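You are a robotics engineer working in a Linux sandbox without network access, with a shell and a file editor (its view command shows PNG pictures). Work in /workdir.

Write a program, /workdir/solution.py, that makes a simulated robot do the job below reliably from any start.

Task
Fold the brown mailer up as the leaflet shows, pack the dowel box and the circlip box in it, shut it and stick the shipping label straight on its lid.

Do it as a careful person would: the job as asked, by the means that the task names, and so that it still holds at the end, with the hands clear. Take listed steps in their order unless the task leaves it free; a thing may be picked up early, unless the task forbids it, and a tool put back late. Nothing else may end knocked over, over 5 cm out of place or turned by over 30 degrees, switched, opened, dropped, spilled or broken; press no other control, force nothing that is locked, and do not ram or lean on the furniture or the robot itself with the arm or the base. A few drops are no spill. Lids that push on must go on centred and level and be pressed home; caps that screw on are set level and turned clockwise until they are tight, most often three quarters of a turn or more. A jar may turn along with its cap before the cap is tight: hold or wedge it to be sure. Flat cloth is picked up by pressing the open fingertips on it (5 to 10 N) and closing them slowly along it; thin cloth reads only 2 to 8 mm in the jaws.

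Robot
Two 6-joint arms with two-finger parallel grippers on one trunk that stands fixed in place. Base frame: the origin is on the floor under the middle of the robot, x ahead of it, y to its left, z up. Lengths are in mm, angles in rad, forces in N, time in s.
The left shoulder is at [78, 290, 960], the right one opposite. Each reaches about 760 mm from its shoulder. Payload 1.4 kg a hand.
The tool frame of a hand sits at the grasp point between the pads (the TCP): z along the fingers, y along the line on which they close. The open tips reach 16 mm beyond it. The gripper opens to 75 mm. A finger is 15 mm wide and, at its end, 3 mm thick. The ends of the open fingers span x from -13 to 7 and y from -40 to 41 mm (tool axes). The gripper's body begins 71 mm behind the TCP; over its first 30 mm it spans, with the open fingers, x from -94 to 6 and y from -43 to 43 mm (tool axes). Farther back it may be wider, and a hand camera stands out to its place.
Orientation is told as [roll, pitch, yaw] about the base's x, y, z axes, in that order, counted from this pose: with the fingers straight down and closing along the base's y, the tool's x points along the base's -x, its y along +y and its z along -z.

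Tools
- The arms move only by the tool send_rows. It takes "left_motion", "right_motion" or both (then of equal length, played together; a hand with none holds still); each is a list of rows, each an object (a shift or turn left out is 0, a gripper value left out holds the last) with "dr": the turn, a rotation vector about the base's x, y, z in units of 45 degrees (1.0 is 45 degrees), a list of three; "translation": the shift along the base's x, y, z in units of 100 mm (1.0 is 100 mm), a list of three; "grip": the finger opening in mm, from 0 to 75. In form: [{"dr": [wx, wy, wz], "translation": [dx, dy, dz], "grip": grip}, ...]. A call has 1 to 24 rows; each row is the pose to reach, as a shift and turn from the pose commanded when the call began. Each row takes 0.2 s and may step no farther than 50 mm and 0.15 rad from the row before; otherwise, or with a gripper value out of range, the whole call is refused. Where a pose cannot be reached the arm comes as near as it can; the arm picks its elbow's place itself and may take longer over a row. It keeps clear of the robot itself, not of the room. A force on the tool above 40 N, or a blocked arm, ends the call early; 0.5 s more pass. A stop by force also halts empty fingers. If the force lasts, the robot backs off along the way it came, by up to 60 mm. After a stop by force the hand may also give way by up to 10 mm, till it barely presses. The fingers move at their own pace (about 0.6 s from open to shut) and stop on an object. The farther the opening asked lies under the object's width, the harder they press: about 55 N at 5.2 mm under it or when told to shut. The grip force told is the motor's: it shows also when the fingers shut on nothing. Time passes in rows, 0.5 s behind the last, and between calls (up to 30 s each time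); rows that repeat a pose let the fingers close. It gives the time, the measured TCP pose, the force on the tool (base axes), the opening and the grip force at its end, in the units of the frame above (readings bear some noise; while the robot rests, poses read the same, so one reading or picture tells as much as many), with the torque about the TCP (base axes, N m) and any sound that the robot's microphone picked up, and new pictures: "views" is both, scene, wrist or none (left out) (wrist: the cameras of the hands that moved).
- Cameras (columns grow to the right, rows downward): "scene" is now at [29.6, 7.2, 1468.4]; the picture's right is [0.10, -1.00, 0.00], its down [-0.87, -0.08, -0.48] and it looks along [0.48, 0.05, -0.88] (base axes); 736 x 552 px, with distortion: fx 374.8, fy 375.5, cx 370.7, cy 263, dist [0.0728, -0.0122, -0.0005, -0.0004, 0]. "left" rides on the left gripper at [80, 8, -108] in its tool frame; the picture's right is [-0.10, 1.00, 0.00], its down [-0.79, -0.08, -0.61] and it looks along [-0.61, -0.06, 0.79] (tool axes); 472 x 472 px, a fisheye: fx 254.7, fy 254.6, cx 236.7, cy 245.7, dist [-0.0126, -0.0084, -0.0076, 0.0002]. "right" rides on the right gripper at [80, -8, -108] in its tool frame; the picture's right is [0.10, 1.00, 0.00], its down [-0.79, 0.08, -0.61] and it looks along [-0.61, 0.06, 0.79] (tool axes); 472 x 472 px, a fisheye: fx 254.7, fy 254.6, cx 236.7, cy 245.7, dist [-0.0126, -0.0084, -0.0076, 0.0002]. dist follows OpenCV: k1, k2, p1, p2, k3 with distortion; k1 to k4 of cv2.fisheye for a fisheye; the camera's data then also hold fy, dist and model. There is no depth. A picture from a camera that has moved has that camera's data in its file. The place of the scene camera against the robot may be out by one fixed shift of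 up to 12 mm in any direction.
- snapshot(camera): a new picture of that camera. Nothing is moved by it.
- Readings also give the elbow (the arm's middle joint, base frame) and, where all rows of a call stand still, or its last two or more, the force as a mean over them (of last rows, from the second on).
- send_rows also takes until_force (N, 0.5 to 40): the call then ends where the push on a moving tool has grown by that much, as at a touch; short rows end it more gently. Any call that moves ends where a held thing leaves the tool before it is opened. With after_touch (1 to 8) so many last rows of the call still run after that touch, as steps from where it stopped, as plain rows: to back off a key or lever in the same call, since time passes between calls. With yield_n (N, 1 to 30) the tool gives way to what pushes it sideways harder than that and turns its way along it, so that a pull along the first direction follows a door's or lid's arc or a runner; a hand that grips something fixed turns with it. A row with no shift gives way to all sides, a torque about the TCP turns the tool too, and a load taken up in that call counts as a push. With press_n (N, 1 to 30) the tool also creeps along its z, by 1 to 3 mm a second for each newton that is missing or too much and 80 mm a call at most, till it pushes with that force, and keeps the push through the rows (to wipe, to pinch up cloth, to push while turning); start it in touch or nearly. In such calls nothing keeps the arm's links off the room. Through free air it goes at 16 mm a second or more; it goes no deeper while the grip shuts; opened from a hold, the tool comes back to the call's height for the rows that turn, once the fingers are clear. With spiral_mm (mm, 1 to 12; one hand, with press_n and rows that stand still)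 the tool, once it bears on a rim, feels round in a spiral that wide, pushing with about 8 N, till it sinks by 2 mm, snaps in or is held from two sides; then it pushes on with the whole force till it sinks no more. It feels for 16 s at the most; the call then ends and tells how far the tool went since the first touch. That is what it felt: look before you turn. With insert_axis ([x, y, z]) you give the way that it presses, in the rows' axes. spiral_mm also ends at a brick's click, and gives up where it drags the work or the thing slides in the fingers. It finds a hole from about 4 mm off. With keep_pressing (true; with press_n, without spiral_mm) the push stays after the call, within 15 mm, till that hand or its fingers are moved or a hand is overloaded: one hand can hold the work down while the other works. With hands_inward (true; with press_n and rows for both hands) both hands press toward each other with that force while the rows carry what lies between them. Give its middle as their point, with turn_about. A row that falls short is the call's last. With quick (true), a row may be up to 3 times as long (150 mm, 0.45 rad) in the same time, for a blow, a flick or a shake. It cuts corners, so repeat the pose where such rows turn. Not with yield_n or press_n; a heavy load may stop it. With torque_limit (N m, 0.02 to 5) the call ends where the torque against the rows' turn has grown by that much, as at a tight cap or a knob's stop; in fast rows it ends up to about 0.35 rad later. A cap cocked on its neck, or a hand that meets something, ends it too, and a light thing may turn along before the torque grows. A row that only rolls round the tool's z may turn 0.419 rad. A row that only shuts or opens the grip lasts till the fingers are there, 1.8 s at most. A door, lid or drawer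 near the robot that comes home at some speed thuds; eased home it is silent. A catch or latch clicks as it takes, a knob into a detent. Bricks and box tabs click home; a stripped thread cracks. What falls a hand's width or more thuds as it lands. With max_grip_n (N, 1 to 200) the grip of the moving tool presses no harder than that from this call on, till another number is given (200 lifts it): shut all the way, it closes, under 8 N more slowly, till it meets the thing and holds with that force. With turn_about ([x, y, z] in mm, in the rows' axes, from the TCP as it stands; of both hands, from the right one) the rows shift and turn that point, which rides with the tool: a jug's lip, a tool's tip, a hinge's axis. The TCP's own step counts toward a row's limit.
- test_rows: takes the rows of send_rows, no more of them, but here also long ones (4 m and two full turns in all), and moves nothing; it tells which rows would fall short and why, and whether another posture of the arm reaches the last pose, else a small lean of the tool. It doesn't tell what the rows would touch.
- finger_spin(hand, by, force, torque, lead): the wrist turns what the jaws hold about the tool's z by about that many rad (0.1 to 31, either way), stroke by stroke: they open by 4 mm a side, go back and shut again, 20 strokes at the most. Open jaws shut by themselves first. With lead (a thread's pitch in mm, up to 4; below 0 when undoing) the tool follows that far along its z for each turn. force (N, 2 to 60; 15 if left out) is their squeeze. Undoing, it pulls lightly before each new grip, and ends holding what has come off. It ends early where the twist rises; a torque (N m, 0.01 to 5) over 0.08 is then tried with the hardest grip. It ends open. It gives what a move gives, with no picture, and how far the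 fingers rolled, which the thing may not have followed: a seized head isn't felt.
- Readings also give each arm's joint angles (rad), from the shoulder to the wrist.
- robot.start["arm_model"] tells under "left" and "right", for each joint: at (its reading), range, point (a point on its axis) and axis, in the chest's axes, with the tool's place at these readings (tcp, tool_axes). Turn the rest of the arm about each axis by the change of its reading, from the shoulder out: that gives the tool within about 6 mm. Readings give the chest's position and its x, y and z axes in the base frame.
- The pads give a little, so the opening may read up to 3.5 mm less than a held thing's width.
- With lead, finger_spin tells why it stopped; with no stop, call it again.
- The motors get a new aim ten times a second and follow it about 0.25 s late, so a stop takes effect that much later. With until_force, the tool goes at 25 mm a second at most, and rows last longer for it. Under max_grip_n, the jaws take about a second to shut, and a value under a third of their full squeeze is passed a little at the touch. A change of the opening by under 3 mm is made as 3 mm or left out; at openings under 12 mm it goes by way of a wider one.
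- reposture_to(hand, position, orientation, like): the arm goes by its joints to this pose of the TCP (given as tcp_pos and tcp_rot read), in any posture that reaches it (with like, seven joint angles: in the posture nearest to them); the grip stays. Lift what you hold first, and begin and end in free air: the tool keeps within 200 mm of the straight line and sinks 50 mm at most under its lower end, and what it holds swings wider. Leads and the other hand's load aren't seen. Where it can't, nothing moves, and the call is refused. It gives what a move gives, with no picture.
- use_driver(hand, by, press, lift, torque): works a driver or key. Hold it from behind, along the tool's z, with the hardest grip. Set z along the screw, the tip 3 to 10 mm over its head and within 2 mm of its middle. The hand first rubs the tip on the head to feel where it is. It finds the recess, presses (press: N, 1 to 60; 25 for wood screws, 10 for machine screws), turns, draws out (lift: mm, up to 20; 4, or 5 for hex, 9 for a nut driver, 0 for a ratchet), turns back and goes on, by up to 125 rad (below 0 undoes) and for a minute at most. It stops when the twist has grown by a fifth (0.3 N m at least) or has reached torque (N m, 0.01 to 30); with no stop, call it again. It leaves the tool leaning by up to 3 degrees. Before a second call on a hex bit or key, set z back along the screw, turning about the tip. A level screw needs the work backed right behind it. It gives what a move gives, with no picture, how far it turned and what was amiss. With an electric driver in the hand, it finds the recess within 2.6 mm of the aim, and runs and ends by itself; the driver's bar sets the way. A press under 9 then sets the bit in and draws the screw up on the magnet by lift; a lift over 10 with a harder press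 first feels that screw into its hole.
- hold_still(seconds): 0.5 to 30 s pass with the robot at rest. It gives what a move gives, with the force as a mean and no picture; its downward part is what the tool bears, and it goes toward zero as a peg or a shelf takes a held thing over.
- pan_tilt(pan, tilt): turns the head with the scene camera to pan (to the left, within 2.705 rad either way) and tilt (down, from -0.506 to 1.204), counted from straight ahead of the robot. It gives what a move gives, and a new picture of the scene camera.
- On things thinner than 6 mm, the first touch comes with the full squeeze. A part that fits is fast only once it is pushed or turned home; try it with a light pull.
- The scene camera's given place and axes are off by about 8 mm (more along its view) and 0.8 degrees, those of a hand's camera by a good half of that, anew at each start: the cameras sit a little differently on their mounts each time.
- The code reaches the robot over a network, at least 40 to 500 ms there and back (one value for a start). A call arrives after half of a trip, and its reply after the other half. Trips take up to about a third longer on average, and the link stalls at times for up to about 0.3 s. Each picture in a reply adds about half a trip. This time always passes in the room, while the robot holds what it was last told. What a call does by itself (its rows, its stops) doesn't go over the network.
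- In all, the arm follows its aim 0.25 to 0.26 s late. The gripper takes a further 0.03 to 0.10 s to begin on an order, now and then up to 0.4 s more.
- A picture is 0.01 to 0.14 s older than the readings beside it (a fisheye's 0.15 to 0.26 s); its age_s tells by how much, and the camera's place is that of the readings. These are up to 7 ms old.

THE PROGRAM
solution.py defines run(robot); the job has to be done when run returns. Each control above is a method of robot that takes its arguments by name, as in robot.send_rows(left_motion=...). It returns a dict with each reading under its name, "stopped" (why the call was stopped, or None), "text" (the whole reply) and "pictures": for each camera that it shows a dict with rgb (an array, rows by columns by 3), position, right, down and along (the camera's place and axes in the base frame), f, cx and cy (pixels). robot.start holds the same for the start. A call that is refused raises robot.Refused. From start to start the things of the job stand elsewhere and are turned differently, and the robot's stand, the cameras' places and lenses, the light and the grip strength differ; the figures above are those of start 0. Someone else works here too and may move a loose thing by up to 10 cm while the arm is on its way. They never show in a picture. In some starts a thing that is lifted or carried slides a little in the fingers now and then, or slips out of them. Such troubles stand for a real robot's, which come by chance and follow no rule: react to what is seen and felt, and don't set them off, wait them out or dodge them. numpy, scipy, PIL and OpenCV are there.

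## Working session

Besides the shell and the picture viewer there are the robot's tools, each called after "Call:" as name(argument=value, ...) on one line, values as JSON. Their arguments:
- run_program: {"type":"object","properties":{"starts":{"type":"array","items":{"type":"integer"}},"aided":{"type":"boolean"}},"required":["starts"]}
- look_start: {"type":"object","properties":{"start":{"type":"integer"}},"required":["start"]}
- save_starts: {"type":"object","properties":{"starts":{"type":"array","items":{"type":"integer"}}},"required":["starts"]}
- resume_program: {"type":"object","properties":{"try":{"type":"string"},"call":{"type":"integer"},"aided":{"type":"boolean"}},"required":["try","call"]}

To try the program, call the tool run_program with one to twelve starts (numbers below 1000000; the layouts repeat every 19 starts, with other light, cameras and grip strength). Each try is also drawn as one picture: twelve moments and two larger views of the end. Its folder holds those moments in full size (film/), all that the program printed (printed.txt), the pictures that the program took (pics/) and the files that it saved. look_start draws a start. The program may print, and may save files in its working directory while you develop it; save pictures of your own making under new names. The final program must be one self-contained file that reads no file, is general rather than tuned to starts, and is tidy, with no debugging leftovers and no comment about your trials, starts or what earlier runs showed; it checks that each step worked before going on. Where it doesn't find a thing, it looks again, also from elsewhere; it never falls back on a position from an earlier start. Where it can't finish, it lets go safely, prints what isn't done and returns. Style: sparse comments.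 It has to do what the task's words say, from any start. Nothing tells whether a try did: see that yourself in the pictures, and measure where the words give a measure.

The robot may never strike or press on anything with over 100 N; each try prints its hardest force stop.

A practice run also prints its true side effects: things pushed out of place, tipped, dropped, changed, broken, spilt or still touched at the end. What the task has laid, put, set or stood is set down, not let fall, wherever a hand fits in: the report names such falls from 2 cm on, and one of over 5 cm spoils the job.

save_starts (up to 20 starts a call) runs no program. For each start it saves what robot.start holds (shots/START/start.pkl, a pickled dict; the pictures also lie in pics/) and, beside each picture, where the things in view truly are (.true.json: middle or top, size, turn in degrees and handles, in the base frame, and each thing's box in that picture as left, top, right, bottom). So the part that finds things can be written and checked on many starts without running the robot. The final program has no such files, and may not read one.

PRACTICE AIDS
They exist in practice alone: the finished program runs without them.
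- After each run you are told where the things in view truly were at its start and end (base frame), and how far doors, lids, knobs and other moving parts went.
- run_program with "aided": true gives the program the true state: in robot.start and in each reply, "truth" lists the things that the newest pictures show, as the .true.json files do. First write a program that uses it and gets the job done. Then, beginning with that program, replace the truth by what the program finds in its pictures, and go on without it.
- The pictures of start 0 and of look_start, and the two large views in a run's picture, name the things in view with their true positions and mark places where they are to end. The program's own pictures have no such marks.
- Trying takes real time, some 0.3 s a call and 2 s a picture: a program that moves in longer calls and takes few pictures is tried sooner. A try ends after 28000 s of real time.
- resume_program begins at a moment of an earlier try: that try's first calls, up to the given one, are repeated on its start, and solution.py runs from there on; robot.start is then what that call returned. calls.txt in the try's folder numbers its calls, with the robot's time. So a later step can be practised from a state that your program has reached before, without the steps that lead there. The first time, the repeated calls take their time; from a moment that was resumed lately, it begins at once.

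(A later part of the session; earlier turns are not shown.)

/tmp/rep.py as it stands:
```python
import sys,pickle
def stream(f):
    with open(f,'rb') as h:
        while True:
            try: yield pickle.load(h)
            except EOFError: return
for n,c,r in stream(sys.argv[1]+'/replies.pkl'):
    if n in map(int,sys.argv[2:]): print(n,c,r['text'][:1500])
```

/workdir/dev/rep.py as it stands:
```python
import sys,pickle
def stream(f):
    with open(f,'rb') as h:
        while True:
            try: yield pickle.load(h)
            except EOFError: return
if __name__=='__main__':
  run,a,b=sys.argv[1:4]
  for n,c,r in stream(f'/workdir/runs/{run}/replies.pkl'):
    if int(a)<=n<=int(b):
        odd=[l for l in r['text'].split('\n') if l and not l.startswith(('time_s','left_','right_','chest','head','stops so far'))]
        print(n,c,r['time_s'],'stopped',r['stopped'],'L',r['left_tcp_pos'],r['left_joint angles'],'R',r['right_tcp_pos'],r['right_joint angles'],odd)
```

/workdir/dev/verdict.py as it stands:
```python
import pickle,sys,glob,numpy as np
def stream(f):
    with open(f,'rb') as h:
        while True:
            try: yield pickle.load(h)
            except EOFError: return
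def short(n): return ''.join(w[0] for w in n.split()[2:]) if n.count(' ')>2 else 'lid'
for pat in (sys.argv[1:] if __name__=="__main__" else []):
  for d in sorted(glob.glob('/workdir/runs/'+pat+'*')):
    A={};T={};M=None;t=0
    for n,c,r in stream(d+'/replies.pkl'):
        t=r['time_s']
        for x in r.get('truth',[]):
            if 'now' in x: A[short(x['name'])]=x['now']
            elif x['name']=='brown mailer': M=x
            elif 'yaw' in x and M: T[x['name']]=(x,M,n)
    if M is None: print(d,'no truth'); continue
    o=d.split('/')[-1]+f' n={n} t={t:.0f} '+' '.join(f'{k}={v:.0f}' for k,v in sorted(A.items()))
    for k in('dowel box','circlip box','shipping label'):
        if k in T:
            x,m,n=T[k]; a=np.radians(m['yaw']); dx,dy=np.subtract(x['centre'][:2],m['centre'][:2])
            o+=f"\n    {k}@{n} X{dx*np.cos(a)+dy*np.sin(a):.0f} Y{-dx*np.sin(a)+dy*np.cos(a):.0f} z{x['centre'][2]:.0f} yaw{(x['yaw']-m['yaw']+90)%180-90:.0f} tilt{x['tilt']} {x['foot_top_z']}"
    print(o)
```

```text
truly, at the start (base frame, mm): brown mailer middle [409.0, 54.0, 741.0], turned 119.0 degrees; dowel box middle [445.0, -316.0, 748.0], turned 100.0 degrees; brown mailer inside top [406.0, 52.0, 743.0], turned 119.0 degrees; circlip box middle [320.0, -271.0, 749.0], turned -19.0 degrees; shipping label middle [598.0, 270.0, 815.0], turned -63.0 degrees; lead boot middle [299.0, 495.0, 749.0], turned -90.0 degrees; lead boot middle [299.0, 550.0, 749.0], turned -90.0 degrees; lead boot middle [299.0, 605.0, 749.0], turned -90.0 degrees; brown mailer left lid wing middle [311.0, -114.0, 741.0], turned to 0.0 degrees (shut 90.0, open 0.0); ignition lead middle [450.0, 489.0, 745.0]; ignition lead middle [450.0, 544.0, 745.0]; brown mailer left back ear middle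 [389.0, -81.0, 741.0], turned to 0.0 degrees (shut 90.0, open 0.0); brown mailer tuck flap middle [194.0, -66.0, 741.0], turned to -0.0 degrees (shut 90.0, open 0.0); brown mailer lid middle [263.0, -27.0, 741.0], turned to -0.0 degrees (shut 90.0, open 0.0); ignition lead middle [450.0, 599.0, 745.0]; brown mailer right inner wall middle [319.0, 217.0, 741.0], turned to 0.0 degrees (shut 90.0, open 0.0)
truly, at the end (base frame, mm): brown mailer middle [402.0, 5.0, 741.0], turned -89.0 degrees; brown mailer inside top [406.0, 5.0, 743.0], turned -89.0 degrees; circlip box middle [414.0, 40.0, 752.0], turned 1.0 degrees; shipping label middle [408.0, -14.0, 802.0], turned -89.0 degrees; lead boot middle [299.0, 495.0, 749.0], turned -90.0 degrees; lead boot middle [299.0, 550.0, 749.0], turned -90.0 degrees; lead boot middle [299.0, 605.0, 749.0], turned -90.0 degrees; ignition lead middle [450.0, 489.0, 745.0]; ignition lead middle [450.0, 544.0, 745.0]; ignition lead middle [450.0, 599.0, 745.0]; brown mailer left wall top middle [401.0, 90.0, 803.0], turned to 84.5 degrees (shut 90.0, open 0.0); brown mailer left front ear middle [370.0, 90.0, 771.0], turned to 89.5 degrees (shut 90.0, open 0.0); lead boot middle [601.0, 495.0, 749.0], turned -90.0 degrees; brown mailer right wall top middle [403.0, -80.0, 803.0], turned to 87.5 degrees (shut 90.0, open 0.0); brown mailer left outer wall middle [401.0, 94.0, 772.0], turned to 89.6 degrees (shut 90.0, open 0.0); brown mailer right front ear middle [372.0, -81.0, 771.0], turned to 89.5 degrees (shut 90.0, open 0.0)
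truly, parts that move: brown mailer left lid wing turns from 90 (shut) to 0 (open) degrees: 0 at the start, -1.5 to 172 on the way, 103.1 at the end; brown mailer left back ear turns from 90 (shut) to 0 (open) degrees: 0 at the start, -27.4 to 157.2 on the way, 89.5 at the end; brown mailer tuck flap turns from 90 (shut) to 0 (open) degrees: -0 at the start, -0 to 116 on the way, 88.1 at the end; brown mailer lid turns from 90 (shut) to 0 (open) degrees: -0 at the start, -55.4 to 91.5 on the way, 91.4 at the end; brown mailer right inner wall turns from 90 (shut) to 0 (open) degrees: 0 at the start, -1.2 to 103.6 on the way, 91.9 at the end; brown mailer right wall top turns from 90 (shut) to 0 (open) degrees: 0 at the start, 0 to 99.2 on the way, 87.5 at the end; brown mailer right outer wall turns from 90 (shut) to 0 (open) degrees: -0 at the start, -0 to 90.5 on the way, 89.5 at the end; brown mailer right front ear turns from 90 (shut) to 0 (open) degrees: -0 at the start, -74 to 152.9 on the way, 89.5 at the end
end

start 166: the program ran to its end; ended at 807 s after 356 calls; force stops 0; side effects: none; picture: runs/119_start166/film.png
truly, at the start (base frame, mm): brown mailer middle [361.0, 82.0, 741.0], turned -99.0 degrees; dowel box middle [506.0, -224.0, 748.0], turned 76.0 degrees; brown mailer inside top [365.0, 82.0, 743.0], turned -99.0 degrees; circlip box middle [394.0, -245.0, 749.0], turned 63.0 degrees; shipping label middle [527.0, 322.0, 815.0], turned -109.0 degrees; brown mailer right inner wall middle [331.0, -101.0, 741.0], turned to 0.0 degrees (shut 90.0, open 0.0); brown mailer right wall top middle [336.0, -68.0, 741.0], turned to 0.0 degrees (shut 90.0, open 0.0); brown mailer left front ear middle [297.0, 203.0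, 741.0], turned to -0.0 degrees (shut 90.0, open 0.0); brown mailer front wall middle [278.0, 96.0, 741.0], turned to 0.0 degrees (shut 90.0, open 0.0); brown mailer right outer wall middle [342.0, -35.0, 741.0], turned to -0.0 degrees (shut 90.0, open 0.0); brown mailer left outer wall middle [380.0, 200.0, 741.0], turned to -0.0 degrees (shut 90.0, open 0.0); brown mailer right back ear middle [426.0, -38.0, 741.0], turned to 0.0 degrees (shut 90.0, open 0.0); brown mailer left wall top middle [386.0, 233.0, 741.0], turned to 0.0 degrees (shut 90.0, open 0.0); brown mailer left inner wall middle [391.0, 266.0, 741.0], turned to 0.0 degrees (shut 90.0, open 0.0); brown mailer right front ear middle [262.0, -11.0, 741.0], turned to -0.0 degrees (shut 90.0, open 0.0); brown mailer right lid wing middle [511.0, -43.0, 741.0], turned to 0.0 degrees (shut 90.0, open 0.0)
truly, at the end (base frame, mm): brown mailer middle [387.0, -35.0, 741.0], turned -90.0 degrees; brown mailer inside top [391.0, -35.0, 743.0], turned -90.0 degrees; shipping label middle [392.0, -54.0, 802.0], turned -90.0 degrees; lead boot middle [299.0, 545.0, 749.0], turned -90.0 degrees; lead boot middle [299.0, 600.0, 749.0], turned -90.0 degrees; lead boot middle [299.0, 655.0, 749.0], turned -90.0 degrees; ignition lead middle [450.0, 539.0, 745.0]; ignition lead middle [450.0, 594.0, 745.0]; ignition lead middle [450.0, 649.0, 745.0]; brown mailer right wall top middle [388.0, -120.0, 802.0], turned to 92.2 degrees (shut 90.0, open 0.0); brown mailer right front ear middle [357.0, -120.0, 771.0], turned to 89.5 degrees (shut 90.0, open 0.0); brown mailer right outer wall middle [388.0, -124.0, 772.0], turned to 89.6 degrees (shut 90.0, open 0.0); brown mailer right inner wall middle [388.0, -116.0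, 772.0], turned to 87.1 degrees (shut 90.0, open 0.0); label feeder middle [568.0, 309.0, 777.0], turned -109.0 degrees; brown mailer right lid wing middle [389.0, -107.0, 778.0], turned to 103.1 degrees (shut 90.0, open 0.0); brown mailer right back ear middle [418.0, -120.0, 770.0], turned to 89.5 degrees (shut 90.0, open 0.0)
truly, parts that move: brown mailer right inner wall turns from 90 (shut) to 0 (open) degrees: 0 at the start, 0 to 106.3 on the way, 87.1 at the end; brown mailer right wall top turns from 90 (shut) to 0 (open) degrees: 0 at the start, 0 to 99 on the way, 92.2 at the end; brown mailer left front ear turns from 90 (shut) to 0 (open) degrees: -0 at the start, -74.5 to 154.6 on the way, 89.5 at the end; brown mailer front wall turns from 90 (shut) to 0 (open) degrees: 0 at the start, 0 to 159.9 on the way, 89.3 at the end; brown mailer right outer wall turns from 90 (shut) to 0 (open) degrees: -0 at the start, -0 to 90.4 on the way, 89.6 at the end; brown mailer left outer wall turns from 90 (shut) to 0 (open) degrees: -0 at the start, -0 to 90.5 on the way, 89.6 at the end; brown mailer right back ear turns from 90 (shut) to 0 (open) degrees: 0 at the start, -28.6 to 129 on the way, 89.5 at the end; brown mailer left wall top turns from 90 (shut) to 0 (open) degrees: 0 at the start, 0 to 97.7 on the way, 82.1 at the end
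end

start 167: the program ran to its end; ended at 754 s after 366 calls; force stops 0; side effects: none; picture: runs/119_start167/film.png
truly, at the start (base frame, mm): brown mailer middle [468.0, -63.0, 741.0], turned -106.0 degrees; dowel box middle [565.0, -263.0, 748.0], turned -56.0 degrees; brown mailer inside top [472.0, -65.0, 743.0], turned -106.0 degrees; circlip box middle [450.0, -364.0, 749.0], turned -145.0 degrees; shipping label middle [529.0, 252.0, 815.0], turned -91.0 degrees; brown mailer front wall middle [387.0, -40.0, 741.0], turned to 0.0 degrees (shut 90.0, open 0.0); brown mailer left front ear middle [418.0, 64.0, 741.0], turned to -0.0 degrees (shut 90.0, open 0.0); brown mailer right front ear middle [359.0, -145.0, 741.0], turned to -0.0 degrees (shut 90.0, open 0.0); brown mailer left outer wall middle [501.0, 51.0, 741.0], turned to -0.0 degrees (shut 90.0, open 0.0); brown mailer left wall top middle [510.0, 84.0, 741.0], turned to 0.0 degrees (shut 90.0, open 0.0); brown mailer left inner wall middle [519.0, 116.0, 741.0], turned to 0.0 degrees (shut 90.0, open 0.0); brown mailer right outer wall middle [436.0, -178.0, 741.0], turned to -0.0 degrees (shut 90.0, open 0.0); brown mailer right wall top middle [427.0, -211.0, 741.0], turned to 0.0 degrees (shut 90.0, open 0.0); brown mailer back wall middle [550.0, -87.0, 741.0], turned to -0.0 degrees (shut 90.0, open 0.0); brown mailer left back ear middle [578.0, 18.0, 741.0], turned to 0.0 degrees (shut 90.0, open 0.0); brown mailer right inner wall middle [418.0, -243.0, 741.0], turned to 0.0 degrees (shut 90.0, open 0.0)
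truly, at the end (base frame, mm): brown mailer middle [384.0, -8.0, 741.0], turned -84.0 degrees; brown mailer inside top [388.0, -8.0, 743.0], turned -84.0 degrees; shipping label middle [387.0, -25.0, 802.0], turned -84.0 degrees; lead boot middle [349.0, 495.0, 749.0], turned -90.0 degrees; lead boot middle [349.0, 550.0, 749.0], turned -90.0 degrees; lead boot middle [349.0, 605.0, 749.0], turned -90.0 degrees; ignition lead middle [500.0, 489.0, 745.0]; ignition lead middle [500.0, 544.0, 745.0]; ignition lead middle [500.0, 599.0, 745.0]; brown mailer right wall top middle [393.0, -93.0, 803.0], turned to 81.0 degrees (shut 90.0, open 0.0); brown mailer right front ear middle [362.0, -96.0, 771.0], turned to 89.5 degrees (shut 90.0, open 0.0); brown mailer right outer wall middle [393.0, -96.0, 772.0], turned to 89.6 degrees (shut 90.0, open 0.0); brown mailer right inner wall middle [392.0, -89.0, 774.0], turned to 98.2 degrees (shut 90.0, open 0.0); brown mailer left wall top middle [375.0, 77.0, 803.0], turned to 83.8 degrees (shut 90.0, open 0.0)
truly, parts that move: brown mailer front wall turns from 90 (shut) to 0 (open) degrees: 0 at the start, 0 to 160.6 on the way, 89.3 at the end; brown mailer left front ear turns from 90 (shut) to 0 (open) degrees: -0 at the start, -76.6 to 154.9 on the way, 89.5 at the end; brown mailer right front ear turns from 90 (shut) to 0 (open) degrees: -0 at the start, -76.6 to 156.7 on the way, 89.5 at the end; brown mailer left outer wall turns from 90 (shut) to 0 (open) degrees: -0 at the start, -0 to 90.5 on the way, 89.6 at the end; brown mailer left wall top turns from 90 (shut) to 0 (open) degrees: 0 at the start, 0 to 98.9 on the way, 83.8 at the end; brown mailer left inner wall turns from 90 (shut) to 0 (open) degrees: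 0 at the start, 0 to 108.1 on the way, 95.4 at the end; brown mailer right outer wall turns from 90 (shut) to 0 (open) degrees: -0 at the start, -0 to 90.4 on the way, 89.6 at the end; brown mailer right wall top turns from 90 (shut) to 0 (open) degrees: 0 at the start, 0 to 99.1 on the way, 81 at the end
end
```

```bash
cd /workdir && python dev/verdict.py 119 | cut -c1-170 | grep -v "^    [s]" ; sed -n '/== 4/,$p' runs/119_start164/log.txt | cut -c1-230; sed -n '/def raise_front/,/def fold_ear(/p' src/i_job.py; sed -n '/def hold_front/,/def view/p' src/i_job.py
```

```text
119_start155 n=367 t=774 bw=91 fw=89 lbe=90 lfe=90 lid=91 liw=96 llw=103 low=90 lwt=83 rbe=90 rfe=90 riw=95 rlw=102 row=90 rwt=84 tf=88
    dowel box@321 X27 Y10 z751 yaw-90 tilt0 [743.0, 760.0]
    circlip box@367 X-37 Y15 z752 yaw-90 tilt0 [743.0, 761.0]
119_start157 n=429 t=944 bw=91 fw=89 lbe=90 lfe=90 lid=92 liw=93 llw=103 low=90 lwt=86 rbe=90 rfe=90 riw=88 rlw=103 row=90 rwt=92 tf=88
    dowel box@429 X25 Y7 z751 yaw-90 tilt0 [743.0, 760.0]
    circlip box@382 X-34 Y4 z752 yaw-90 tilt0 [743.0, 761.0]
119_start158 n=371 t=854 bw=91 fw=89 lbe=90 lfe=90 lid=91 liw=98 llw=103 low=90 lwt=82 rbe=90 rfe=90 riw=92 rlw=103 row=90 rwt=87 tf=88
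    dowel box@325 X27 Y7 z751 yaw-89 tilt0 [743.0, 760.0]
    circlip box@325 X-38 Y10 z752 yaw-90 tilt0 [743.0, 761.0]
119_start159 n=348 t=934 bw=91 fw=89 lbe=90 lfe=90 lid=91 liw=87 llw=103 low=90 lwt=92 rbe=90 rfe=90 riw=92 rlw=99 row=90 rwt=87 tf=88
    dowel box@302 X23 Y6 z751 yaw89 tilt0 [743.0, 760.0]
    circlip box@302 X-38 Y10 z752 yaw89 tilt0 [743.0, 761.0]
119_start160 n=363 t=778 bw=91 fw=89 lbe=90 lfe=90 lid=92 liw=91 llw=103 low=90 lwt=88 rbe=90 rfe=90 riw=94 rlw=100 row=90 rwt=86 tf=88
    dowel box@317 X26 Y-1 z751 yaw89 tilt0 [743.0, 760.0]
    circlip box@363 X-39 Y9 z752 yaw-90 tilt0 [743.0, 761.0]
119_start161 n=367 t=831 bw=91 fw=89 lbe=90 lfe=90 lid=91 liw=88 llw=103 low=90 lwt=92 rbe=90 rfe=90 riw=92 rlw=102 row=90 rwt=87 tf=88
    dowel box@321 X27 Y9 z751 yaw-90 tilt0 [743.0, 760.0]
    circlip box@321 X-34 Y13 z752 yaw89 tilt0 [743.0, 761.0]
119_start162 n=393 t=794 bw=91 fw=89 lbe=90 lfe=90 lid=92 liw=95 llw=103 low=90 lwt=84 rbe=90 rfe=90 riw=97 rlw=103 row=90 rwt=83 tf=88
    dowel box@346 X26 Y7 z751 yaw88 tilt0 [743.0, 760.0]
    circlip box@346 X-36 Y15 z752 yaw88 tilt0 [743.0, 761.0]
119_start163 n=357 t=800 bw=91 fw=89 lbe=90 lfe=90 lid=92 liw=96 llw=103 low=90 lwt=84 rbe=90 rfe=90 riw=87 rlw=102 row=90 rwt=92 tf=88
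    dowel box@310 X27 Y5 z751 yaw-90 tilt0 [743.0, 760.0]
    circlip box@310 X-35 Y12 z752 yaw-87 tilt0 [743.0, 761.0]
119_start164 n=140 t=342 bw=60 fw=88 lbe=0 lfe=-42 lid=0 liw=-0 llw=0 low=1 lwt=0 rbe=0 rfe=-42 riw=0 rlw=1 row=0 rwt=-0 tf=-0
    dowel box@140 X371 Y11 z748 yaw15 tilt0 [740.0, 757.0]
    circlip box@140 X306 Y182 z749 yaw-30 tilt0 [740.0, 758.0]
119_start165 n=386 t=819 bw=91 fw=89 lbe=90 lfe=90 lid=91 liw=95 llw=103 low=90 lwt=84 rbe=90 rfe=90 riw=92 rlw=98 row=90 rwt=88 tf=88
    dowel box@339 X25 Y10 z751 yaw-90 tilt0 [743.0, 760.0]
    circlip box@386 X-35 Y13 z752 yaw-90 tilt0 [743.0, 761.0]
119_start166 n=356 t=807 bw=91 fw=89 lbe=90 lfe=90 lid=92 liw=97 llw=103 low=90 lwt=82 rbe=90 rfe=90 riw=87 rlw=103 row=90 rwt=92 tf=88
    dowel box@309 X25 Y9 z751 yaw-90 tilt0 [743.0, 760.0]
    circlip box@309 X-36 Y13 z752 yaw-88 tilt0 [743.0, 761.0]
119_start167 n=366 t=754 bw=91 fw=89 lbe=90 lfe=90 lid=91 liw=95 llw=103 low=90 lwt=84 rbe=90 rfe=90 riw=98 rlw=103 row=90 rwt=81 tf=88
    dowel box@319 X25 Y7 z751 yaw-90 tilt0 [743.0, 760.0]
    circlip box@319 X-35 Y12 z752 yaw-90 tilt0 [743.0, 761.0]
108 == 4 the back wall t=249 real=514
110 raise_back/carry L[-25. -77.  42.] lag[1. 2. 2.] f[-0. -0.  3.] g2.2 M358,-19,-106 
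111 raise_back/carry L[-26. -80.  42.] lag[2. 5. 2.] f[-0.  1.  2.] g2.2 M358,-19,-106 
112   fit card [ 361.  -17. -106.] share 0.96 err 3.5,2.2,0.4  [1]
113 raise_back/carry/renew_hold L[-52. -55.  42.] lag[-2. -1. -0.] f[-0. -2. 14.] g2.2 M358,-19,-106 
115 raise_back R[ 76. 166.  97.] lag[2. 1. 1.] f[ 1. -0.  0.] g70.4 M358,-19,-106 
116 raise_back/pinch R[ 76. 128. 129.] lag[ 1.  2. -1.] f[0. 1. 0.] g2.2 M358,-19,-106 z743 t2 bw=56
117 raise_back R[ 76.  -1. 119.] lag[ 5. 21. 15.] f[14. -6. 31.] g2.2 M358,-19,-106 bw=108 rlw=3 lid=-8
119 raise_back R[162. 102. 141.] lag[-3. -1. -2.] f[-0.  2.  1.] g60.2 M359,-18,-105 bw=58 lid=0
121   fit card [ 363.  -15. -105.] share 0.93 err 4.1,2.6,0.1 bw=67(58) lid=-17(0) [1]
121   fit card [ 363.  -16. -105.] share 0.98 err 4.0,2.5,0.0 bw=64(58) lid=-11(0) rbe=-2(0) lbe=-3(0) [1]
123 raise_back R[ 76. 133. 125.] lag[-1. -1. -0.] f[ 1. -3. -0.] g70.4 M359,-18,-105 
124 raise_back/pinch R[ 76. 127. 129.] lag[-2. -1. -1.] f[-1. -0.  0.] g2.2 M359,-18,-105 bw=61
125 raise_back R[ 76.  -1. 119.] lag[ 2. 17. 14.] f[ 8. -6. 28.] g2.2 M359,-18,-105 bw=109 rlw=0 lid=-10
127 raise_back R[162. 102. 141.] lag[-3. -0. -2.] f[-0.  1. -1.] g60.2 M360,-18,-105 bw=60 lid=0
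129   fit card [ 364.  -15. -105.] share 0.94 err 3.7,2.9,0.3 bw=68(60) lid=-16(0) [1]
129   fit card [ 364.  -15. -105.] share 0.97 err 3.7,2.7,0.3 bw=65(60) lid=-10(0) rbe=-3(0) lbe=-3(0) [1]
131 raise_back R[ 76. 129. 127.] lag[ 1. -2. -1.] f[ 0. -1. -0.] g70.1 M360,-18,-105 
132 raise_back/pinch R[ 76. 128. 129.] lag[-0. -1.  0.] f[ 0. -1.  0.] g2.2 M360,-18,-105 
133 raise_back R[ 76.  -1. 119.] lag[ 2. 18. 16.] f[12. -6. 30.] g2.2 M360,-18,-105 bw=110 lid=-10
135 raise_back R[162. 102. 141.] lag[ 0. -2. -1.] f[-0.  1. -0.] g60.2 M361,-18,-105 bw=60 lid=0
137   fit card [ 365.  -15. -105.] share 0.92 err 3.6,3.0,0.5 bw=69(60) lid=-17(0) [1]
137   fit card [ 365.  -15. -105.] share 0.97 err 3.6,2.8,0.4 bw=66(60) lid=-11(0) rbe=-3(0) lbe=-5(0) [1]
137 FAILED the back wall could not be raised
    def raise_front(self):
        side = self.first
        for _ in range(7):
            before = self.mailer.place
            self.rest(side)
            if -side not in self.body.holds:
                self.press(-side, PRESS_BACK)
            self.look({'back': 3})
            if abs(offset(before, self.mailer.place)).max() > 25:
                self.release(-side)
                self.drag_blank()
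            elif self.hook(side, FRONT_HOOK):
                self.move(side, TIP_FLOOR, wait=1)
                if self.pinch(side, PINCH_FRONT):
                    break
        else:
            raise Unfinished('the front wall could not be lifted')
        self.release(-side)
        self.move(-side, CLEAR_OF_BACK)
        self.move(side, LOWER_FLOOR, wait=1)
        self.fold({'front': 89, 'back': 42})
        self.look({'back': 8})
        self.press(-side, PRESS_FLOOR, 120)
        self.move(side, FRONT_OVER, wait=2)
        self.body.dwell(6)
        self.move(side, FRONT_BACK)
        self.fold({'front': 89, ('front ear', RIGHT): -42, ('front ear', LEFT): -42})
        self.look({'back': 5})
        if self.pinch(side, REGRIP_FRONT):
            self.hold_front(side, 88)
            self.hand_over(side)
        else:
            self.move(side, leave_front(88))
            self.take_front(side, 88)

    def raise_back(self):
        side = -self.first
        self.carry(back_stage(self.first), 88)
        raised = {'back': 82, 'lid': -30, **{('back ear', end): -13 for end in SIDES}}
        for _ in range(3):
            far, near, *pinch = reach_for_wing(self.mailer.folds['back'], self.mailer.folds['lid'])
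            self.travel(side, far, 120)
            self.move(side, [near], wait=1)
            if self.pinch(side, pinch):
                self.move(side, BACK_OVER, wait=1)
                self.body.dwell(6)
                self.move(side, BACK_BACK)
            else:
                self.move(side, [near, far])
            self.rest(side)
            self.look({'back': 8, 'lid': 8}, choices=[raised, {**dict.fromkeys(raised, 0), 'back': 42}])
            if self.mailer.folds['back'] > 68:
                return
        raise Unfinished('the back wall could not be raised')

    def fold_ear(self, side, ear):
    def hold_front(self, side, angle):
        self.hold(side, by_front_wall(angle).but(force=-13 * UP, pace=8), leave_front(angle))

    def take_front(self, side, angle):
        for _ in range(3):
            way = by_front_wall(angle)
            self.travel(side, way.but(45 * UP, grip=34))
            self.move(side, [way])
            if self.pinch(side, [way.but(grip=0)]):
                self.hold_front(side, angle)
                return self.hand_over(side)
            self.move(side, [way.but(grip=34), way.but(45 * UP)])
            self.rest(side)
            self.look()
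        raise Unfinished('the front wall could not be gripped')

    def take_lid(self, side, lean, force):
        for _ in range(3):
            far, near = reach_for_lid(self.mailer.folds['back'], self.mailer.folds['lid'])
            self.travel(side, far)
            self.move(side, [near])
            if self.pinch(side, [near.but(grip=30), near.but(grip=0)]):
                way = LID_GRIP.hold(lean, force)
                if -side in self.body.holds:
                    self.move(side, [way.but(force=(0, -6, -4))], wait=2)
                for push in (0, 2, 4):
                    self.hold(side, way.but(force=way.force - (0, push, 0)), LID_GRIP.leave(lean))
                    if self.lag(side, way)[1] < 5:
                        break
                self.fold({'back': 91, 'lid': lean - 1})
                return self.hand_over(side)
            self.move(side, [near, far])
            self.look({'back': 10, 'lid': 15})
        raise Unfinished('the lid could not be gripped')

    def hand_over(self, side):
        if -side in self.body.holds:
            self.release(-side)
            self.rest(-side)
        self.look()

    def carry(self, stage, angle):
        """The hand on the front wall slides the mailer to a place that suits the stage."""
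        side, = self.body.holds
        goal = self.room.best_place(stage)
        way = by_front_wall(angle).but(force=-1.5 * UP, pace=12)
        for _ in range(2):
            if self.room.suits(self.mailer.place, goal, stage):
                return
            self.rest(-side)
            places = np.linspace(self.mailer.place, self.mailer.place + offset(self.mailer.place, goal), 6)
            path = pushing([way.placed(planar(place), side) for place in places], 1.5)
            self.body.move({side: path}, wait=1)
            self.body.holds[side] = path[-1].but(self.body.lag(side, path[-1]) * (-1, -1, 0))
            self.body.move({side: [self.body.holds[side]]}, wait=1)
            self.mailer = Mailer(goal, self.mailer.folds)
            self.look(reach=20)
            self.renew_hold(side)

    # ---- looking

    def view(self, side=None):
```

```bash
cd /workdir && for d in runs/11[3489]_*; do echo -n "${d:5} "; grep -m1 -A1 "raise_back/pinch" $d/log.txt | tail -1 | cut -c1-140; done | sort -k4,4; grep -n "BACK_OVER\|BACK_BACK\|def by_front_wall\|def reach_for_wing\|def back_stage" src/[gh]*.py; sed -n 1,135p src/g_paths.py
```

```text
113_start112 124 raise_back L[-76.  -1. 119.] lag[-7.  3. -4.] f[-3. -3. 21.] g2.2 M331,-107,-73 rbe=-7 bw=141 lid=-46 lbe=-7
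113_start130 121 raise_back L[-76.  -1. 119.] lag[-9.  5. -6.] f[-9. -4. 19.] g2.2 M397,-54,-74 lbe=-4 bw=139 rbe=-4 lid=-44
113_start131 129 raise_back L[-76.  -1. 119.] lag[-7.  4. -4.] f[-7. -3. 20.] g2.2 M331,-111,-74 rbe=-7 bw=141 lid=-46 lbe=-7
113_start138 96 raise_back L[-76.  -1. 119.] lag[-15.   4. -15.] f[-4. -2. 17.] g2.4 M438,-40,-69 fw=88 rbe=-3 bw=138 lbe=-3 lid=-44
114_start135 93 raise_back L[-76.  -1. 119.] lag[-7.  3. -2.] f[-7. -4. 21.] g2.2 M405,-55,-68 lbe=-7 rbe=-7 lid=-48 bw=141
114_start137 102 raise_back L[-76.  -1. 119.] lag[-7.  5. -1.] f[-5. -4. 20.] g2.1 M324,-153,-71 rbe=-6 bw=140 lid=-45 lbe=-6
114_start140 84 raise_back L[-76.  -1. 119.] lag[-8.  3. -4.] f[-4. -2. 20.] g2.3 M442,-57,-68 lbe=-7 bw=141 rbe=-7 lid=-47
114_start142 115 raise_back L[-76.  -1. 119.] lag[-8.  6. -3.] f[-6. -3. 20.] g2.3 M405,-46,-68 rbe=-6 bw=140 lid=-47 lbe=-6
118_start149 121 raise_back L[-76.  -1. 119.] lag[-7.  5. -1.] f[-4. -2. 21.] g2.2 M405,-59,-71 lbe=-5 bw=140 rbe=-5 lid=-46
118_start150 124 raise_back L[-76.  -1. 119.] lag[-8.  4. -4.] f[-4. -2. 21.] g2.2 M330,-105,-73 rbe=-7 bw=141 lid=-47 lbe=-7
118_start154 93 raise_back L[-76.  -1. 119.] lag[-7.  4. -2.] f[-7. -4. 22.] g2.3 M405,-55,-70 lbe=-6 rbe=-6 lid=-47 bw=141
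118_start156 102 raise_back L[-76.  -1. 119.] lag[-9.  6. -4.] f[-6. -3. 22.] g2.3 M323,-154,-72 rbe=-7 bw=141 lid=-46 lbe=-7
119_start159 84 raise_back L[-76.  -1. 119.] lag[-8.  3. -3.] f[-3. -3. 20.] g2.2 M443,-58,-69 lbe=-6 bw=140 rbe=-6 lid=-47
119_start161 115 raise_back L[-76.  -1. 119.] lag[-8.  6. -7.] f[-6. -3. 21.] g2.3 M409,-50,-68 rbe=-7 bw=141 lid=-47 lbe=-7
113_start100 92 raise_back R[ 76.  -1. 119.] lag[ 8.  4. -4.] f[ 3. -3. 22.] g2.1 M449,42,-115 rbe=-7 bw=141 lbe=-7 lid=-46
113_start118 110 raise_back R[ 76.  -1. 119.] lag[ 8.  1. -1.] f[ 4. -2. 23.] g2.1 M296,4,-97 rbe=-6 bw=141 lbe=-6 lid=-46
113_start119 117 raise_back R[ 76.  -1. 119.] lag[-0. 21. 17.] f[ 6. -2. 22.] g2.2 M450,43,-115 fw=88 bw=113 lid=-15
113_start126 111 raise_back R[ 76.  -1. 119.] lag[ 6.  4. -2.] f[ 5. -4. 21.] g2.2 M370,-13,-113 bw=140 lbe=-6 rbe=-6 lid=-46
113_start127 133 raise_back R[ 76.  -1. 119.] lag[ 7.  2. -5.] f[ 5. -3. 20.] g2.4 M370,41,-103 rbe=-5 lid=-45 lbe=-5 bw=140
113_start128 112 raise_back R[ 76.  -1. 119.] lag[ 7.  3. -3.] f[ 3. -4. 20.] g2.4 M364,41,-104 rbe=-6 bw=140 lbe=-6 lid=-46
113_start129 99 raise_back R[ 76.  -1. 119.] lag[ 7.  2. -2.] f[ 4. -3. 21.] g2.2 M377,49,-99 rbe=-5 bw=140 lid=-46 lbe=-5
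113_start132 85 raise_back R[ 76.  -1. 119.] lag[ 6.  2. -3.] f[ 3. -3. 20.] g2.3 M385,37,-104 lbe=-3 bw=139 lid=-45 rbe=-3
114_start119 111 raise_back R[ 76.  -1. 119.] lag[ 12.   5. -13.] f[-1. -0. 16.] g2.2 M449,45,-115 fw=88 rbe=-5 bw=140 lbe=-5 lid=-45
114_start133 106 raise_back R[ 76.  -1. 119.] lag[ 8.  5. -4.] f[ 4. -4. 24.] g2.2 M342,36,-105 lbe=-6 rbe=-6 bw=140 lid=-45
114_start134 126 raise_back R[ 76.  -1. 119.] lag[ 7.  1. -3.] f[ 3. -2. 20.] g2.1 M360,43,-102 lid=-46 rbe=-6 bw=140 lbe=-6
114_start136 117 raise_back R[ 76.  -1. 119.] lag[ 7.  2. -2.] f[ 7. -3. 23.] g2.2 M340,44,-105 lid=-47 rbe=-8 bw=141 lbe=-8
114_start139 128 raise_back R[ 76.  -1. 119.] lag[ 6.  2. -1.] f[ 6. -4. 22.] g2.3 M352,-11,-104 lbe=-4 rbe=-4 bw=140 lid=-45
114_start141 98 raise_back R[ 76.  -1. 119.] lag[ 6. -0. -4.] f[ 2. -4. 22.] g2.2 M336,39,-103 rbe=-7 bw=141 lbe=-7 lid=-46
114_start143 132 raise_back R[ 76.  -1. 119.] lag[ 8.  2. -4.] f[ 6. -4. 25.] g2.3 M332,41,-107 lbe=-8 bw=142 rbe=-8 lid=-48
114_start144 102 raise_back R[ 76.  -1. 119.] lag[ 6.  3. -2.] f[ 3. -4. 21.] g2.3 M403,53,-111 lbe=-6 bw=140 rbe=-6 lid=-46
118_start145 119 raise_back R[ 76.  -1. 119.] lag[ 6.  3. -1.] f[ 4. -4. 22.] g2.1 M366,-15,-112 bw=140 lbe=-5 rbe=-5 lid=-46
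118_start146 126 raise_back R[ 76.  -1. 119.] lag[ 8.  2. -4.] f[ 4. -4. 21.] g2.2 M372,39,-104 rbe=-4 lid=-46 lbe=-4 bw=140
118_start147 105 raise_back R[ 76.  -1. 119.] lag[ 7.  3. -4.] f[ 5. -3. 20.] g2.2 M364,39,-104 rbe=-6 bw=140 lbe=-6 lid=-46
118_start148 108 raise_back R[ 76.  -1. 119.] lag[ 6.  1. -3.] f[ 3. -3. 20.] g2.2 M375,53,-100 rbe=-4 bw=139 lid=-45 lbe=-4
118_start151 92 raise_back R[ 76.  -1. 119.] lag[ 7.  2. -3.] f[ 2. -3. 18.] g2.1 M383,37,-104 bw=138 lid=-44
118_start152 110 raise_back R[ 76.  -1. 119.] lag[ 8.  5. -2.] f[ 7. -3. 21.] g2.3 M343,34,-106 rbe=-5 lbe=-5 bw=140 lid=-46
118_start153 119 raise_back R[ 76.  -1. 119.] lag[ 7. -0. -4.] f[ 6. -3. 20.] g2.2 M359,45,-102 lid=-47 rbe=-7 bw=141 lbe=-7
118_start157 107 raise_back R[ 76.  -1. 119.] lag[ 9.  5. -7.] f[ 7. -3. 22.] g2.2 M444,43,-114 fw=88 rbe=-7 bw=141 lbe=-7 lid=-46
119_start155 117 raise_back R[ 76.  -1. 119.] lag[ 7.  1. -3.] f[ 4. -3. 23.] g2.2 M334,45,-106 lid=-48 rbe=-8 bw=142 lbe=-8
119_start157 114 raise_back R[ 76.  -1. 119.] lag[10.  6. -7.] f[ 6. -2. 20.] g2.2 M445,44,-114 fw=88 rbe=-6 bw=140 lbe=-6 lid=-46
119_start158 124 raise_back R[ 76.  -1. 119.] lag[ 7.  3. -2.] f[ 6. -3. 20.] g2.2 M353,-12,-103 lbe=-4 rbe=-4 bw=140 lid=-45
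119_start160 106 raise_back R[ 76.  -1. 119.] lag[ 7.  1. -3.] f[ 1. -2. 18.] g2.3 M337,40,-102 rbe=-7 bw=140 lbe=-7 lid=-45
119_start162 124 raise_back R[ 76.  -1. 119.] lag[ 6.  3. -3.] f[ 4. -4. 21.] g2.4 M329,39,-107 lbe=-7 bw=141 rbe=-7 lid=-47
119_start163 101 raise_back R[ 76.  -1. 119.] lag[ 6.  3. -2.] f[ 4. -4. 21.] g2.3 M405,51,-110 lbe=-5 bw=140 rbe=-5 lid=-46
119_start164 117 raise_back R[ 76.  -1. 119.] lag[ 5. 21. 15.] f[14. -6. 31.] g2.2 M358,-19,-106 bw=108 rlw=3 lid=-8
119_start165 130 raise_back R[ 76.  -1. 119.] lag[ 8.  2. -3.] f[ 4. -2. 20.] g2.4 M373,38,-103 rbe=-5 lid=-46 lbe=-5 bw=140
119_start166 106 raise_back R[ 76.  -1. 119.] lag[ 7.  3. -4.] f[ 4. -3. 21.] g2.3 M363,37,-104 rbe=-6 bw=140 lbe=-6 lid=-46
119_start167 113 raise_back R[ 76.  -1. 119.] lag[ 6.  2. -1.] f[ 3. -3. 20.] g2.3 M376,47,-100 rbe=-6 bw=140 lid=-46 lbe=-6
src/g_paths.py:76:def by_front_wall(angle):
src/g_paths.py:123:def reach_for_wing(wall, lid):
src/g_paths.py:129:BACK_OVER = [by_wing(wall, lid, force=(0, y, z)) for wall, lid, y, z in (
src/g_paths.py:132:BACK_BACK = ([by_wing(wall, lid, force=-f * UP) for wall, lid, f in ((140, 90, 10), (120, 80, 6), (100, 68, 3))]
src/h_plan.py:49:def back_stage(first):
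src/h_plan.py:51:            + for_hand(-first, reach_for_wing(42, 0)[:2], BACK_OVER[::2], BACK_BACK[-1:]))
# ---------------------------------------------------------------- paths in the mailer's frame

FRONT_CREASE, BACK_CREASE, SIDE_CREASE = vec(0, -54, 1.5), vec(0, 54, 1.5), vec(88, 0, 1.5)
LID_CREASE, TUCK_CREASE = vec(0, 54, 62.5), vec(15, 54, 167)
OUT = vec(1, 0, 0)
HEIGHT = 63.0


def forth(angle):
    return vec(0, -cosd(angle), sind(angle))


def back(angle):
    return vec(0, cosd(angle), sind(angle))


def aside(angle):
    return vec(cosd(angle), 0, sind(angle))


def hand(yaw, pitch, roll=0):
    """At no turn the fingers point down and close along X, with the camera toward the front."""
    return rz(90 + yaw) @ ry(pitch) @ rx(roll) @ DOWN


def banked(bank, pitch=-20):
    return ry(bank) @ hand(0, pitch)


def pad(opening, finger=1):
    return TIP + (0, finger * opening / 2, 0)


FACING = planar((0, 0, -90))
PARKED = Way((440, 230, 260), hand(0, 0), TCP, 75, pace=45)
LOOKS = [Way(point, hand(*turn), TCP, 75, pace=45) for point, turn in (
    ((117, 281, 114), (-7, -1, 5)), ((190, 313, 130), (54, -39, 33)), ((156, 413, 148), (92, -5, 12)),
    ((195, 375, 127), (123, -38, -33)), ((149, 345, 143), (87, -5, -35)))]
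SCOUTING = Way((310, 470, 180), hand(25, -38), grip=0, pace=45)
REST = Way((195, -10, 140), hand(65, -28), pace=45)


class Hook:
    """Lifts the edge of a flat flap by the friction of one pad, then works that pad under it."""

    def __init__(self, crease, direction, reach, yaw, finger, opening, lift, push):
        self.edge = lambda angle: crease + direction(angle) * reach
        corner, out = vec(-13, finger * opening / 2, 13), direction(0)

        def turn(t, twist=0):
            return hand(yaw - finger * (7 - 5 * t - twist), 16 - 34 * t, -finger * (12 + 4 * t))

        start = Way(self.edge(0), turn(0), corner, opening, pace=20)
        self.above = start.but(7 * out + 12 * UP)
        self.land = [start.but(7 * out - UP, pace=5), start.but(7 * out, force=-6.8 * UP, pace=7)]
        self.pick = [start.but(force=-out * push * part - UP * down)
                     for part, down in ((0.5, 8), (1, 8), (1, 6.8), (1, 3.2))]
        self.pick += [start.but(self.edge(lift * t) - self.edge(0),
                                force=direction(lift * t + 90) * t - direction(lift * t) * push)
                      for t in (0.1, 0.35, 0.65, 1)]
        turns = [turn(t) for t in (0.2, 0.4, 0.6, 0.8, 1)] + [turn(1, 6), turn(1, 11)]
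        self.walk = [Way(self.edge(lift), R, corner, opening, self.pick[-1].force, 20) for R in turns]
        self.out = out
        self.ways = [self.above, self.land[-1], self.pick[-1], self.walk[-1]]


# Front and back wall. The floor is tipped up by its front edge, the front wall is
# pinched and the floor let down again, which breaks the front crease.

FRONT_HOOK = Hook(vec(52, 54, 0), forth, 168.5, 90, 1, 30, 6.5, 7)
PRESS_BACK = Way((15, 92, 3), hand(88, -33, 18), grip=0, force=-18 * UP)
CLEAR_OF_BACK = [Way((170, 110, 130), hand(80, -25)), Way((230, 40, 150), hand(70, -25))]
PRESS_FLOOR = Way((62, 32, 3), hand(85, -33, 12), grip=0, force=-20 * UP)


def by_front_wall(angle):
    return Way(FRONT_CREASE + 52 * OUT + 40.5 * forth(angle), hand(90, -38, angle - 90), pace=25)


def leave_front(angle):
    way = by_front_wall(angle)
    return [way, way.but(grip=12), way.but(grip=28), way.but(45 * UP)]


def tipping(angle):
    t = np.clip((angle - 28) / 42, 0, 1)
    force = 2 * forth(angle + 90) - forth(angle) * np.interp(angle, (10, 25, 50, 80), (6, 4, 3, 0))
    return Way(FRONT_HOOK.edge(angle) - UP * np.clip((angle - 30) * 0.3, 0, 13),
               hand(99 - 9 * t, -18 - 14 * t, 12 * t - 16), (7, 15, 7), force=force, pace=20)


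def pinching(point, turn, openings=(30, 15, 3)):
    """Shuts or opens the jaws with the outer pad standing still."""
    return [Way(point, turn, pad(gap), 0 if gap == 3 else gap) for gap in openings]


TIP_FLOOR = [tipping(angle) for angle in (10, 14, 18, 22, 28, 36, 44, 52, 60, 70, 80, 92)]
PINCH_FRONT = pinching(FRONT_HOOK.edge(92) - 22 * UP, hand(90, -32))
LOWER_FLOOR = [Way(BACK_CREASE + 52 * OUT + 108 * forth(angle) + 41 * UP, hand(90, -32), pace=12,
                   force=-UP * np.interp(angle, (0, 30, 70, 90), (3, 3, 5, 2)))
               for angle in (80, 70, 60, 50, 40, 30, 20, 10, 3, 0)]


def front_push(angle, force, pace):
    return Way(FRONT_CREASE + 52 * OUT + 42 * forth(angle) - 2 * forth(angle + 90),
               hand(90, -30, -np.clip((angle - 90) / 2, 0, 15)), pad(30), force=force, pace=pace)


FRONT_OVER = (pinching((52, -55.5, 44), hand(90, -30), (3, 16, 30))
              + [front_push(a, forth(a + 90) * f, 15) for a, f in ((90, 3), (105, 4.5), (120, 5.5), (135, 6.5))]
              + [front_push(145, (0, 4.5, -9), 8), front_push(152, (0, 4.5, -15), 8), front_push(157, (0, 5, -22), 8)])
FRONT_BACK = [front_push(a, forth(a + 90) * f, 25) for a, f in ((135, 4), (115, 2), (95, 0))]
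REGRIP_FRONT = pinching((52, -57, 42), hand(90, -38, -2))


def by_wing(wall, lid, away=0, grip=None, force=(0, 0, 0), pace=12):
    """Pinches the lid beside its wing; both angles count from the table."""
    point = BACK_CREASE + 76 * OUT + 61 * back(wall) + 86 * back(lid)
    point = point + away * (86 * OUT + 5 * back(lid))
    return Way(point, rx(max(lid, 60) - 90) @ hand(90, -50), TCP, grip, force, pace)


def reach_for_wing(wall, lid):
    """Beside the leaning lid, onto it, and then up with it while the jaws shut."""
    return [by_wing(wall, wall + lid, 1, 70, pace=40), by_wing(wall, wall + lid, 0, 70, pace=40),
            by_wing(wall + 10, wall + lid + 10, grip=45), by_wing(60, 60, grip=20), by_wing(60, 60, grip=0)]


BACK_OVER = [by_wing(wall, lid, force=(0, y, z)) for wall, lid, y, z in (
    (70, 70, -3, -3), (85, 85, -2.5, -5), (97, 97, -1.5, -7),
    (110, 98, -3.5, -13), (125, 96, -1, -16), (138, 94, 1, -16), (149, 92, 2, -20))]
BACK_BACK = ([by_wing(wall, lid, force=-f * UP) for wall, lid, f in ((140, 90, 10), (120, 80, 6), (100, 68, 3))]
             + [by_wing(88, 60, force=-2 * UP)] * 2 + [by_wing(88, 60, grip=20), by_wing(88, 60, grip=60),
                                                       by_wing(88, 60, 1, 60, pace=25)])
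```

```bash
cd /workdir && ls runs/119_start164/film; sed -n 112,120p runs/119_start164/calls.txt; python /tmp/rep.py runs/119_start164 116 117 | cut -c1-250 | grep -v "^chest\|^head"; python /tmp/rep.py runs/119_start158 124 | cut -c1-250 | grep -v "^chest\|^head"
```

```text
00_0s.png
01_17s.png
02_66s.png
03_97s.png
04_116s.png
05_141s.png
06_155s.png
07_187s.png
08_219s.png
09_270s.png
10_313s.png
11_344s.png
112 255.1 s snapshot
113 257.4 s send_rows
114 260.1 s send_rows
115 261.8 s send_rows
116 265.1 s send_rows
117 270.4 s send_rows
118 277.1 s hold_still
119 282.8 s send_rows
120 285.1 s send_rows
116 send_rows time_s: 265.1
left_tcp_pos: [315.5, 54.7, 801.5]
left_tcp_rot: [-0.023, -0.686, -1.785]
left_force: [-1.8, 1.3, 12.7]
left_mean force: [-1.55, 0.59, 13.31]
left_moment: [-0.04, -0.04, -0.09]
left_finger_gap: 2.2
left_grip_force: 57.2
left_joint angles: [0.571, 0.405, 0.0, 2.161, 0.323, 0.925, -1.138]
left_elbow: [164.0, 233.2, 1202.9]
right_tcp_pos: [460.9, -128.2, 870.3]
right_tcp_rot: [0.773, -0.693, 0.719]
right_force: [0.7, -0.6, 0.0]
right_mean force: [0.86, -0.11, -0.28]
right_moment: [0.08, 0.04, 0.03]
right_finger_gap: 2.2
right_grip_force: 57.6
right_joint angles: [0.126, 0.81, 0.0, 1.316, 1.037, 0.583, -0.897]
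right_elbow: [268.9, -273.2, 1142.0]
left joints allow a turn about the tool's z of: [0.873, -3.316]
right joints allow a turn about the tool's z of: [3.142, -1.047]
117 send_rows time_s: 270.4
left_tcp_pos: [315.2, 53.9, 801.4]
left_tcp_rot: [-0.031, -0.686, -1.784]
left_force: [0.7, 1.9, 14.7]
left_moment: [-0.11, -0.02, -0.05]
left_finger_gap: 2.2
left_grip_force: 57.3
left_joint angles: [0.572, 0.41, 0.0, 2.154, 0.332, 0.923, -1.138]
left_elbow: [165.1, 231.9, 1202.1]
right_tcp_pos: [356.3, -102.6, 869.6]
right_tcp_rot: [-0.155, -0.857, 1.386]
right_force: [-9.3, -11.9, 31.3]
right_moment: [-0.17, -0.17, 0.43]
right_finger_gap: 2.2
right_grip_force: 57.1
right_joint angles: [0.405, 0.038, 0.0, 2.443, -0.04, 1.009, -0.7]
right_elbow: [88.1, -288.0, 1224.1]
left joints allow a turn about the tool's z of: [0.873, -3.316]
right joints allow a turn about the tool's z of: [2.967, -1.396]
124 send_rows time_s: 292.5
left_tcp_pos: [310.4, 55.6, 799.1]
left_tcp_rot: [0.026, -0.674, -1.843]
left_force: [1.5, 3.1, 16.3]
left_moment: [-0.31, 0.02, -0.15]
left_finger_gap: 2.5
left_grip_force: 55.9
left_joint angles: [0.588, 0.382, 0.0, 2.206, 0.281, 0.946, -1.157]
left_elbow: [158.8, 234.0, 1205.0]
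right_tcp_pos: [334.4, -90.7, 856.5]
right_tcp_rot: [-0.087, -0.846, 1.4]
right_force: [-4.2, -5.0, 20.2]
right_moment: [0.47, -0.26, 0.14]
right_finger_gap: 2.2
right_grip_force: 55.9
right_joint angles: [0.45, 0.061, 0.0, 2.466, -0.038, 0.981, -0.705]
right_elbow: [92.0, -284.0, 1223.9]
left joints allow a turn about the tool's z of: [0.873, -3.491]
right joints allow a turn about the tool's z of: [2.967, -1.396]
```

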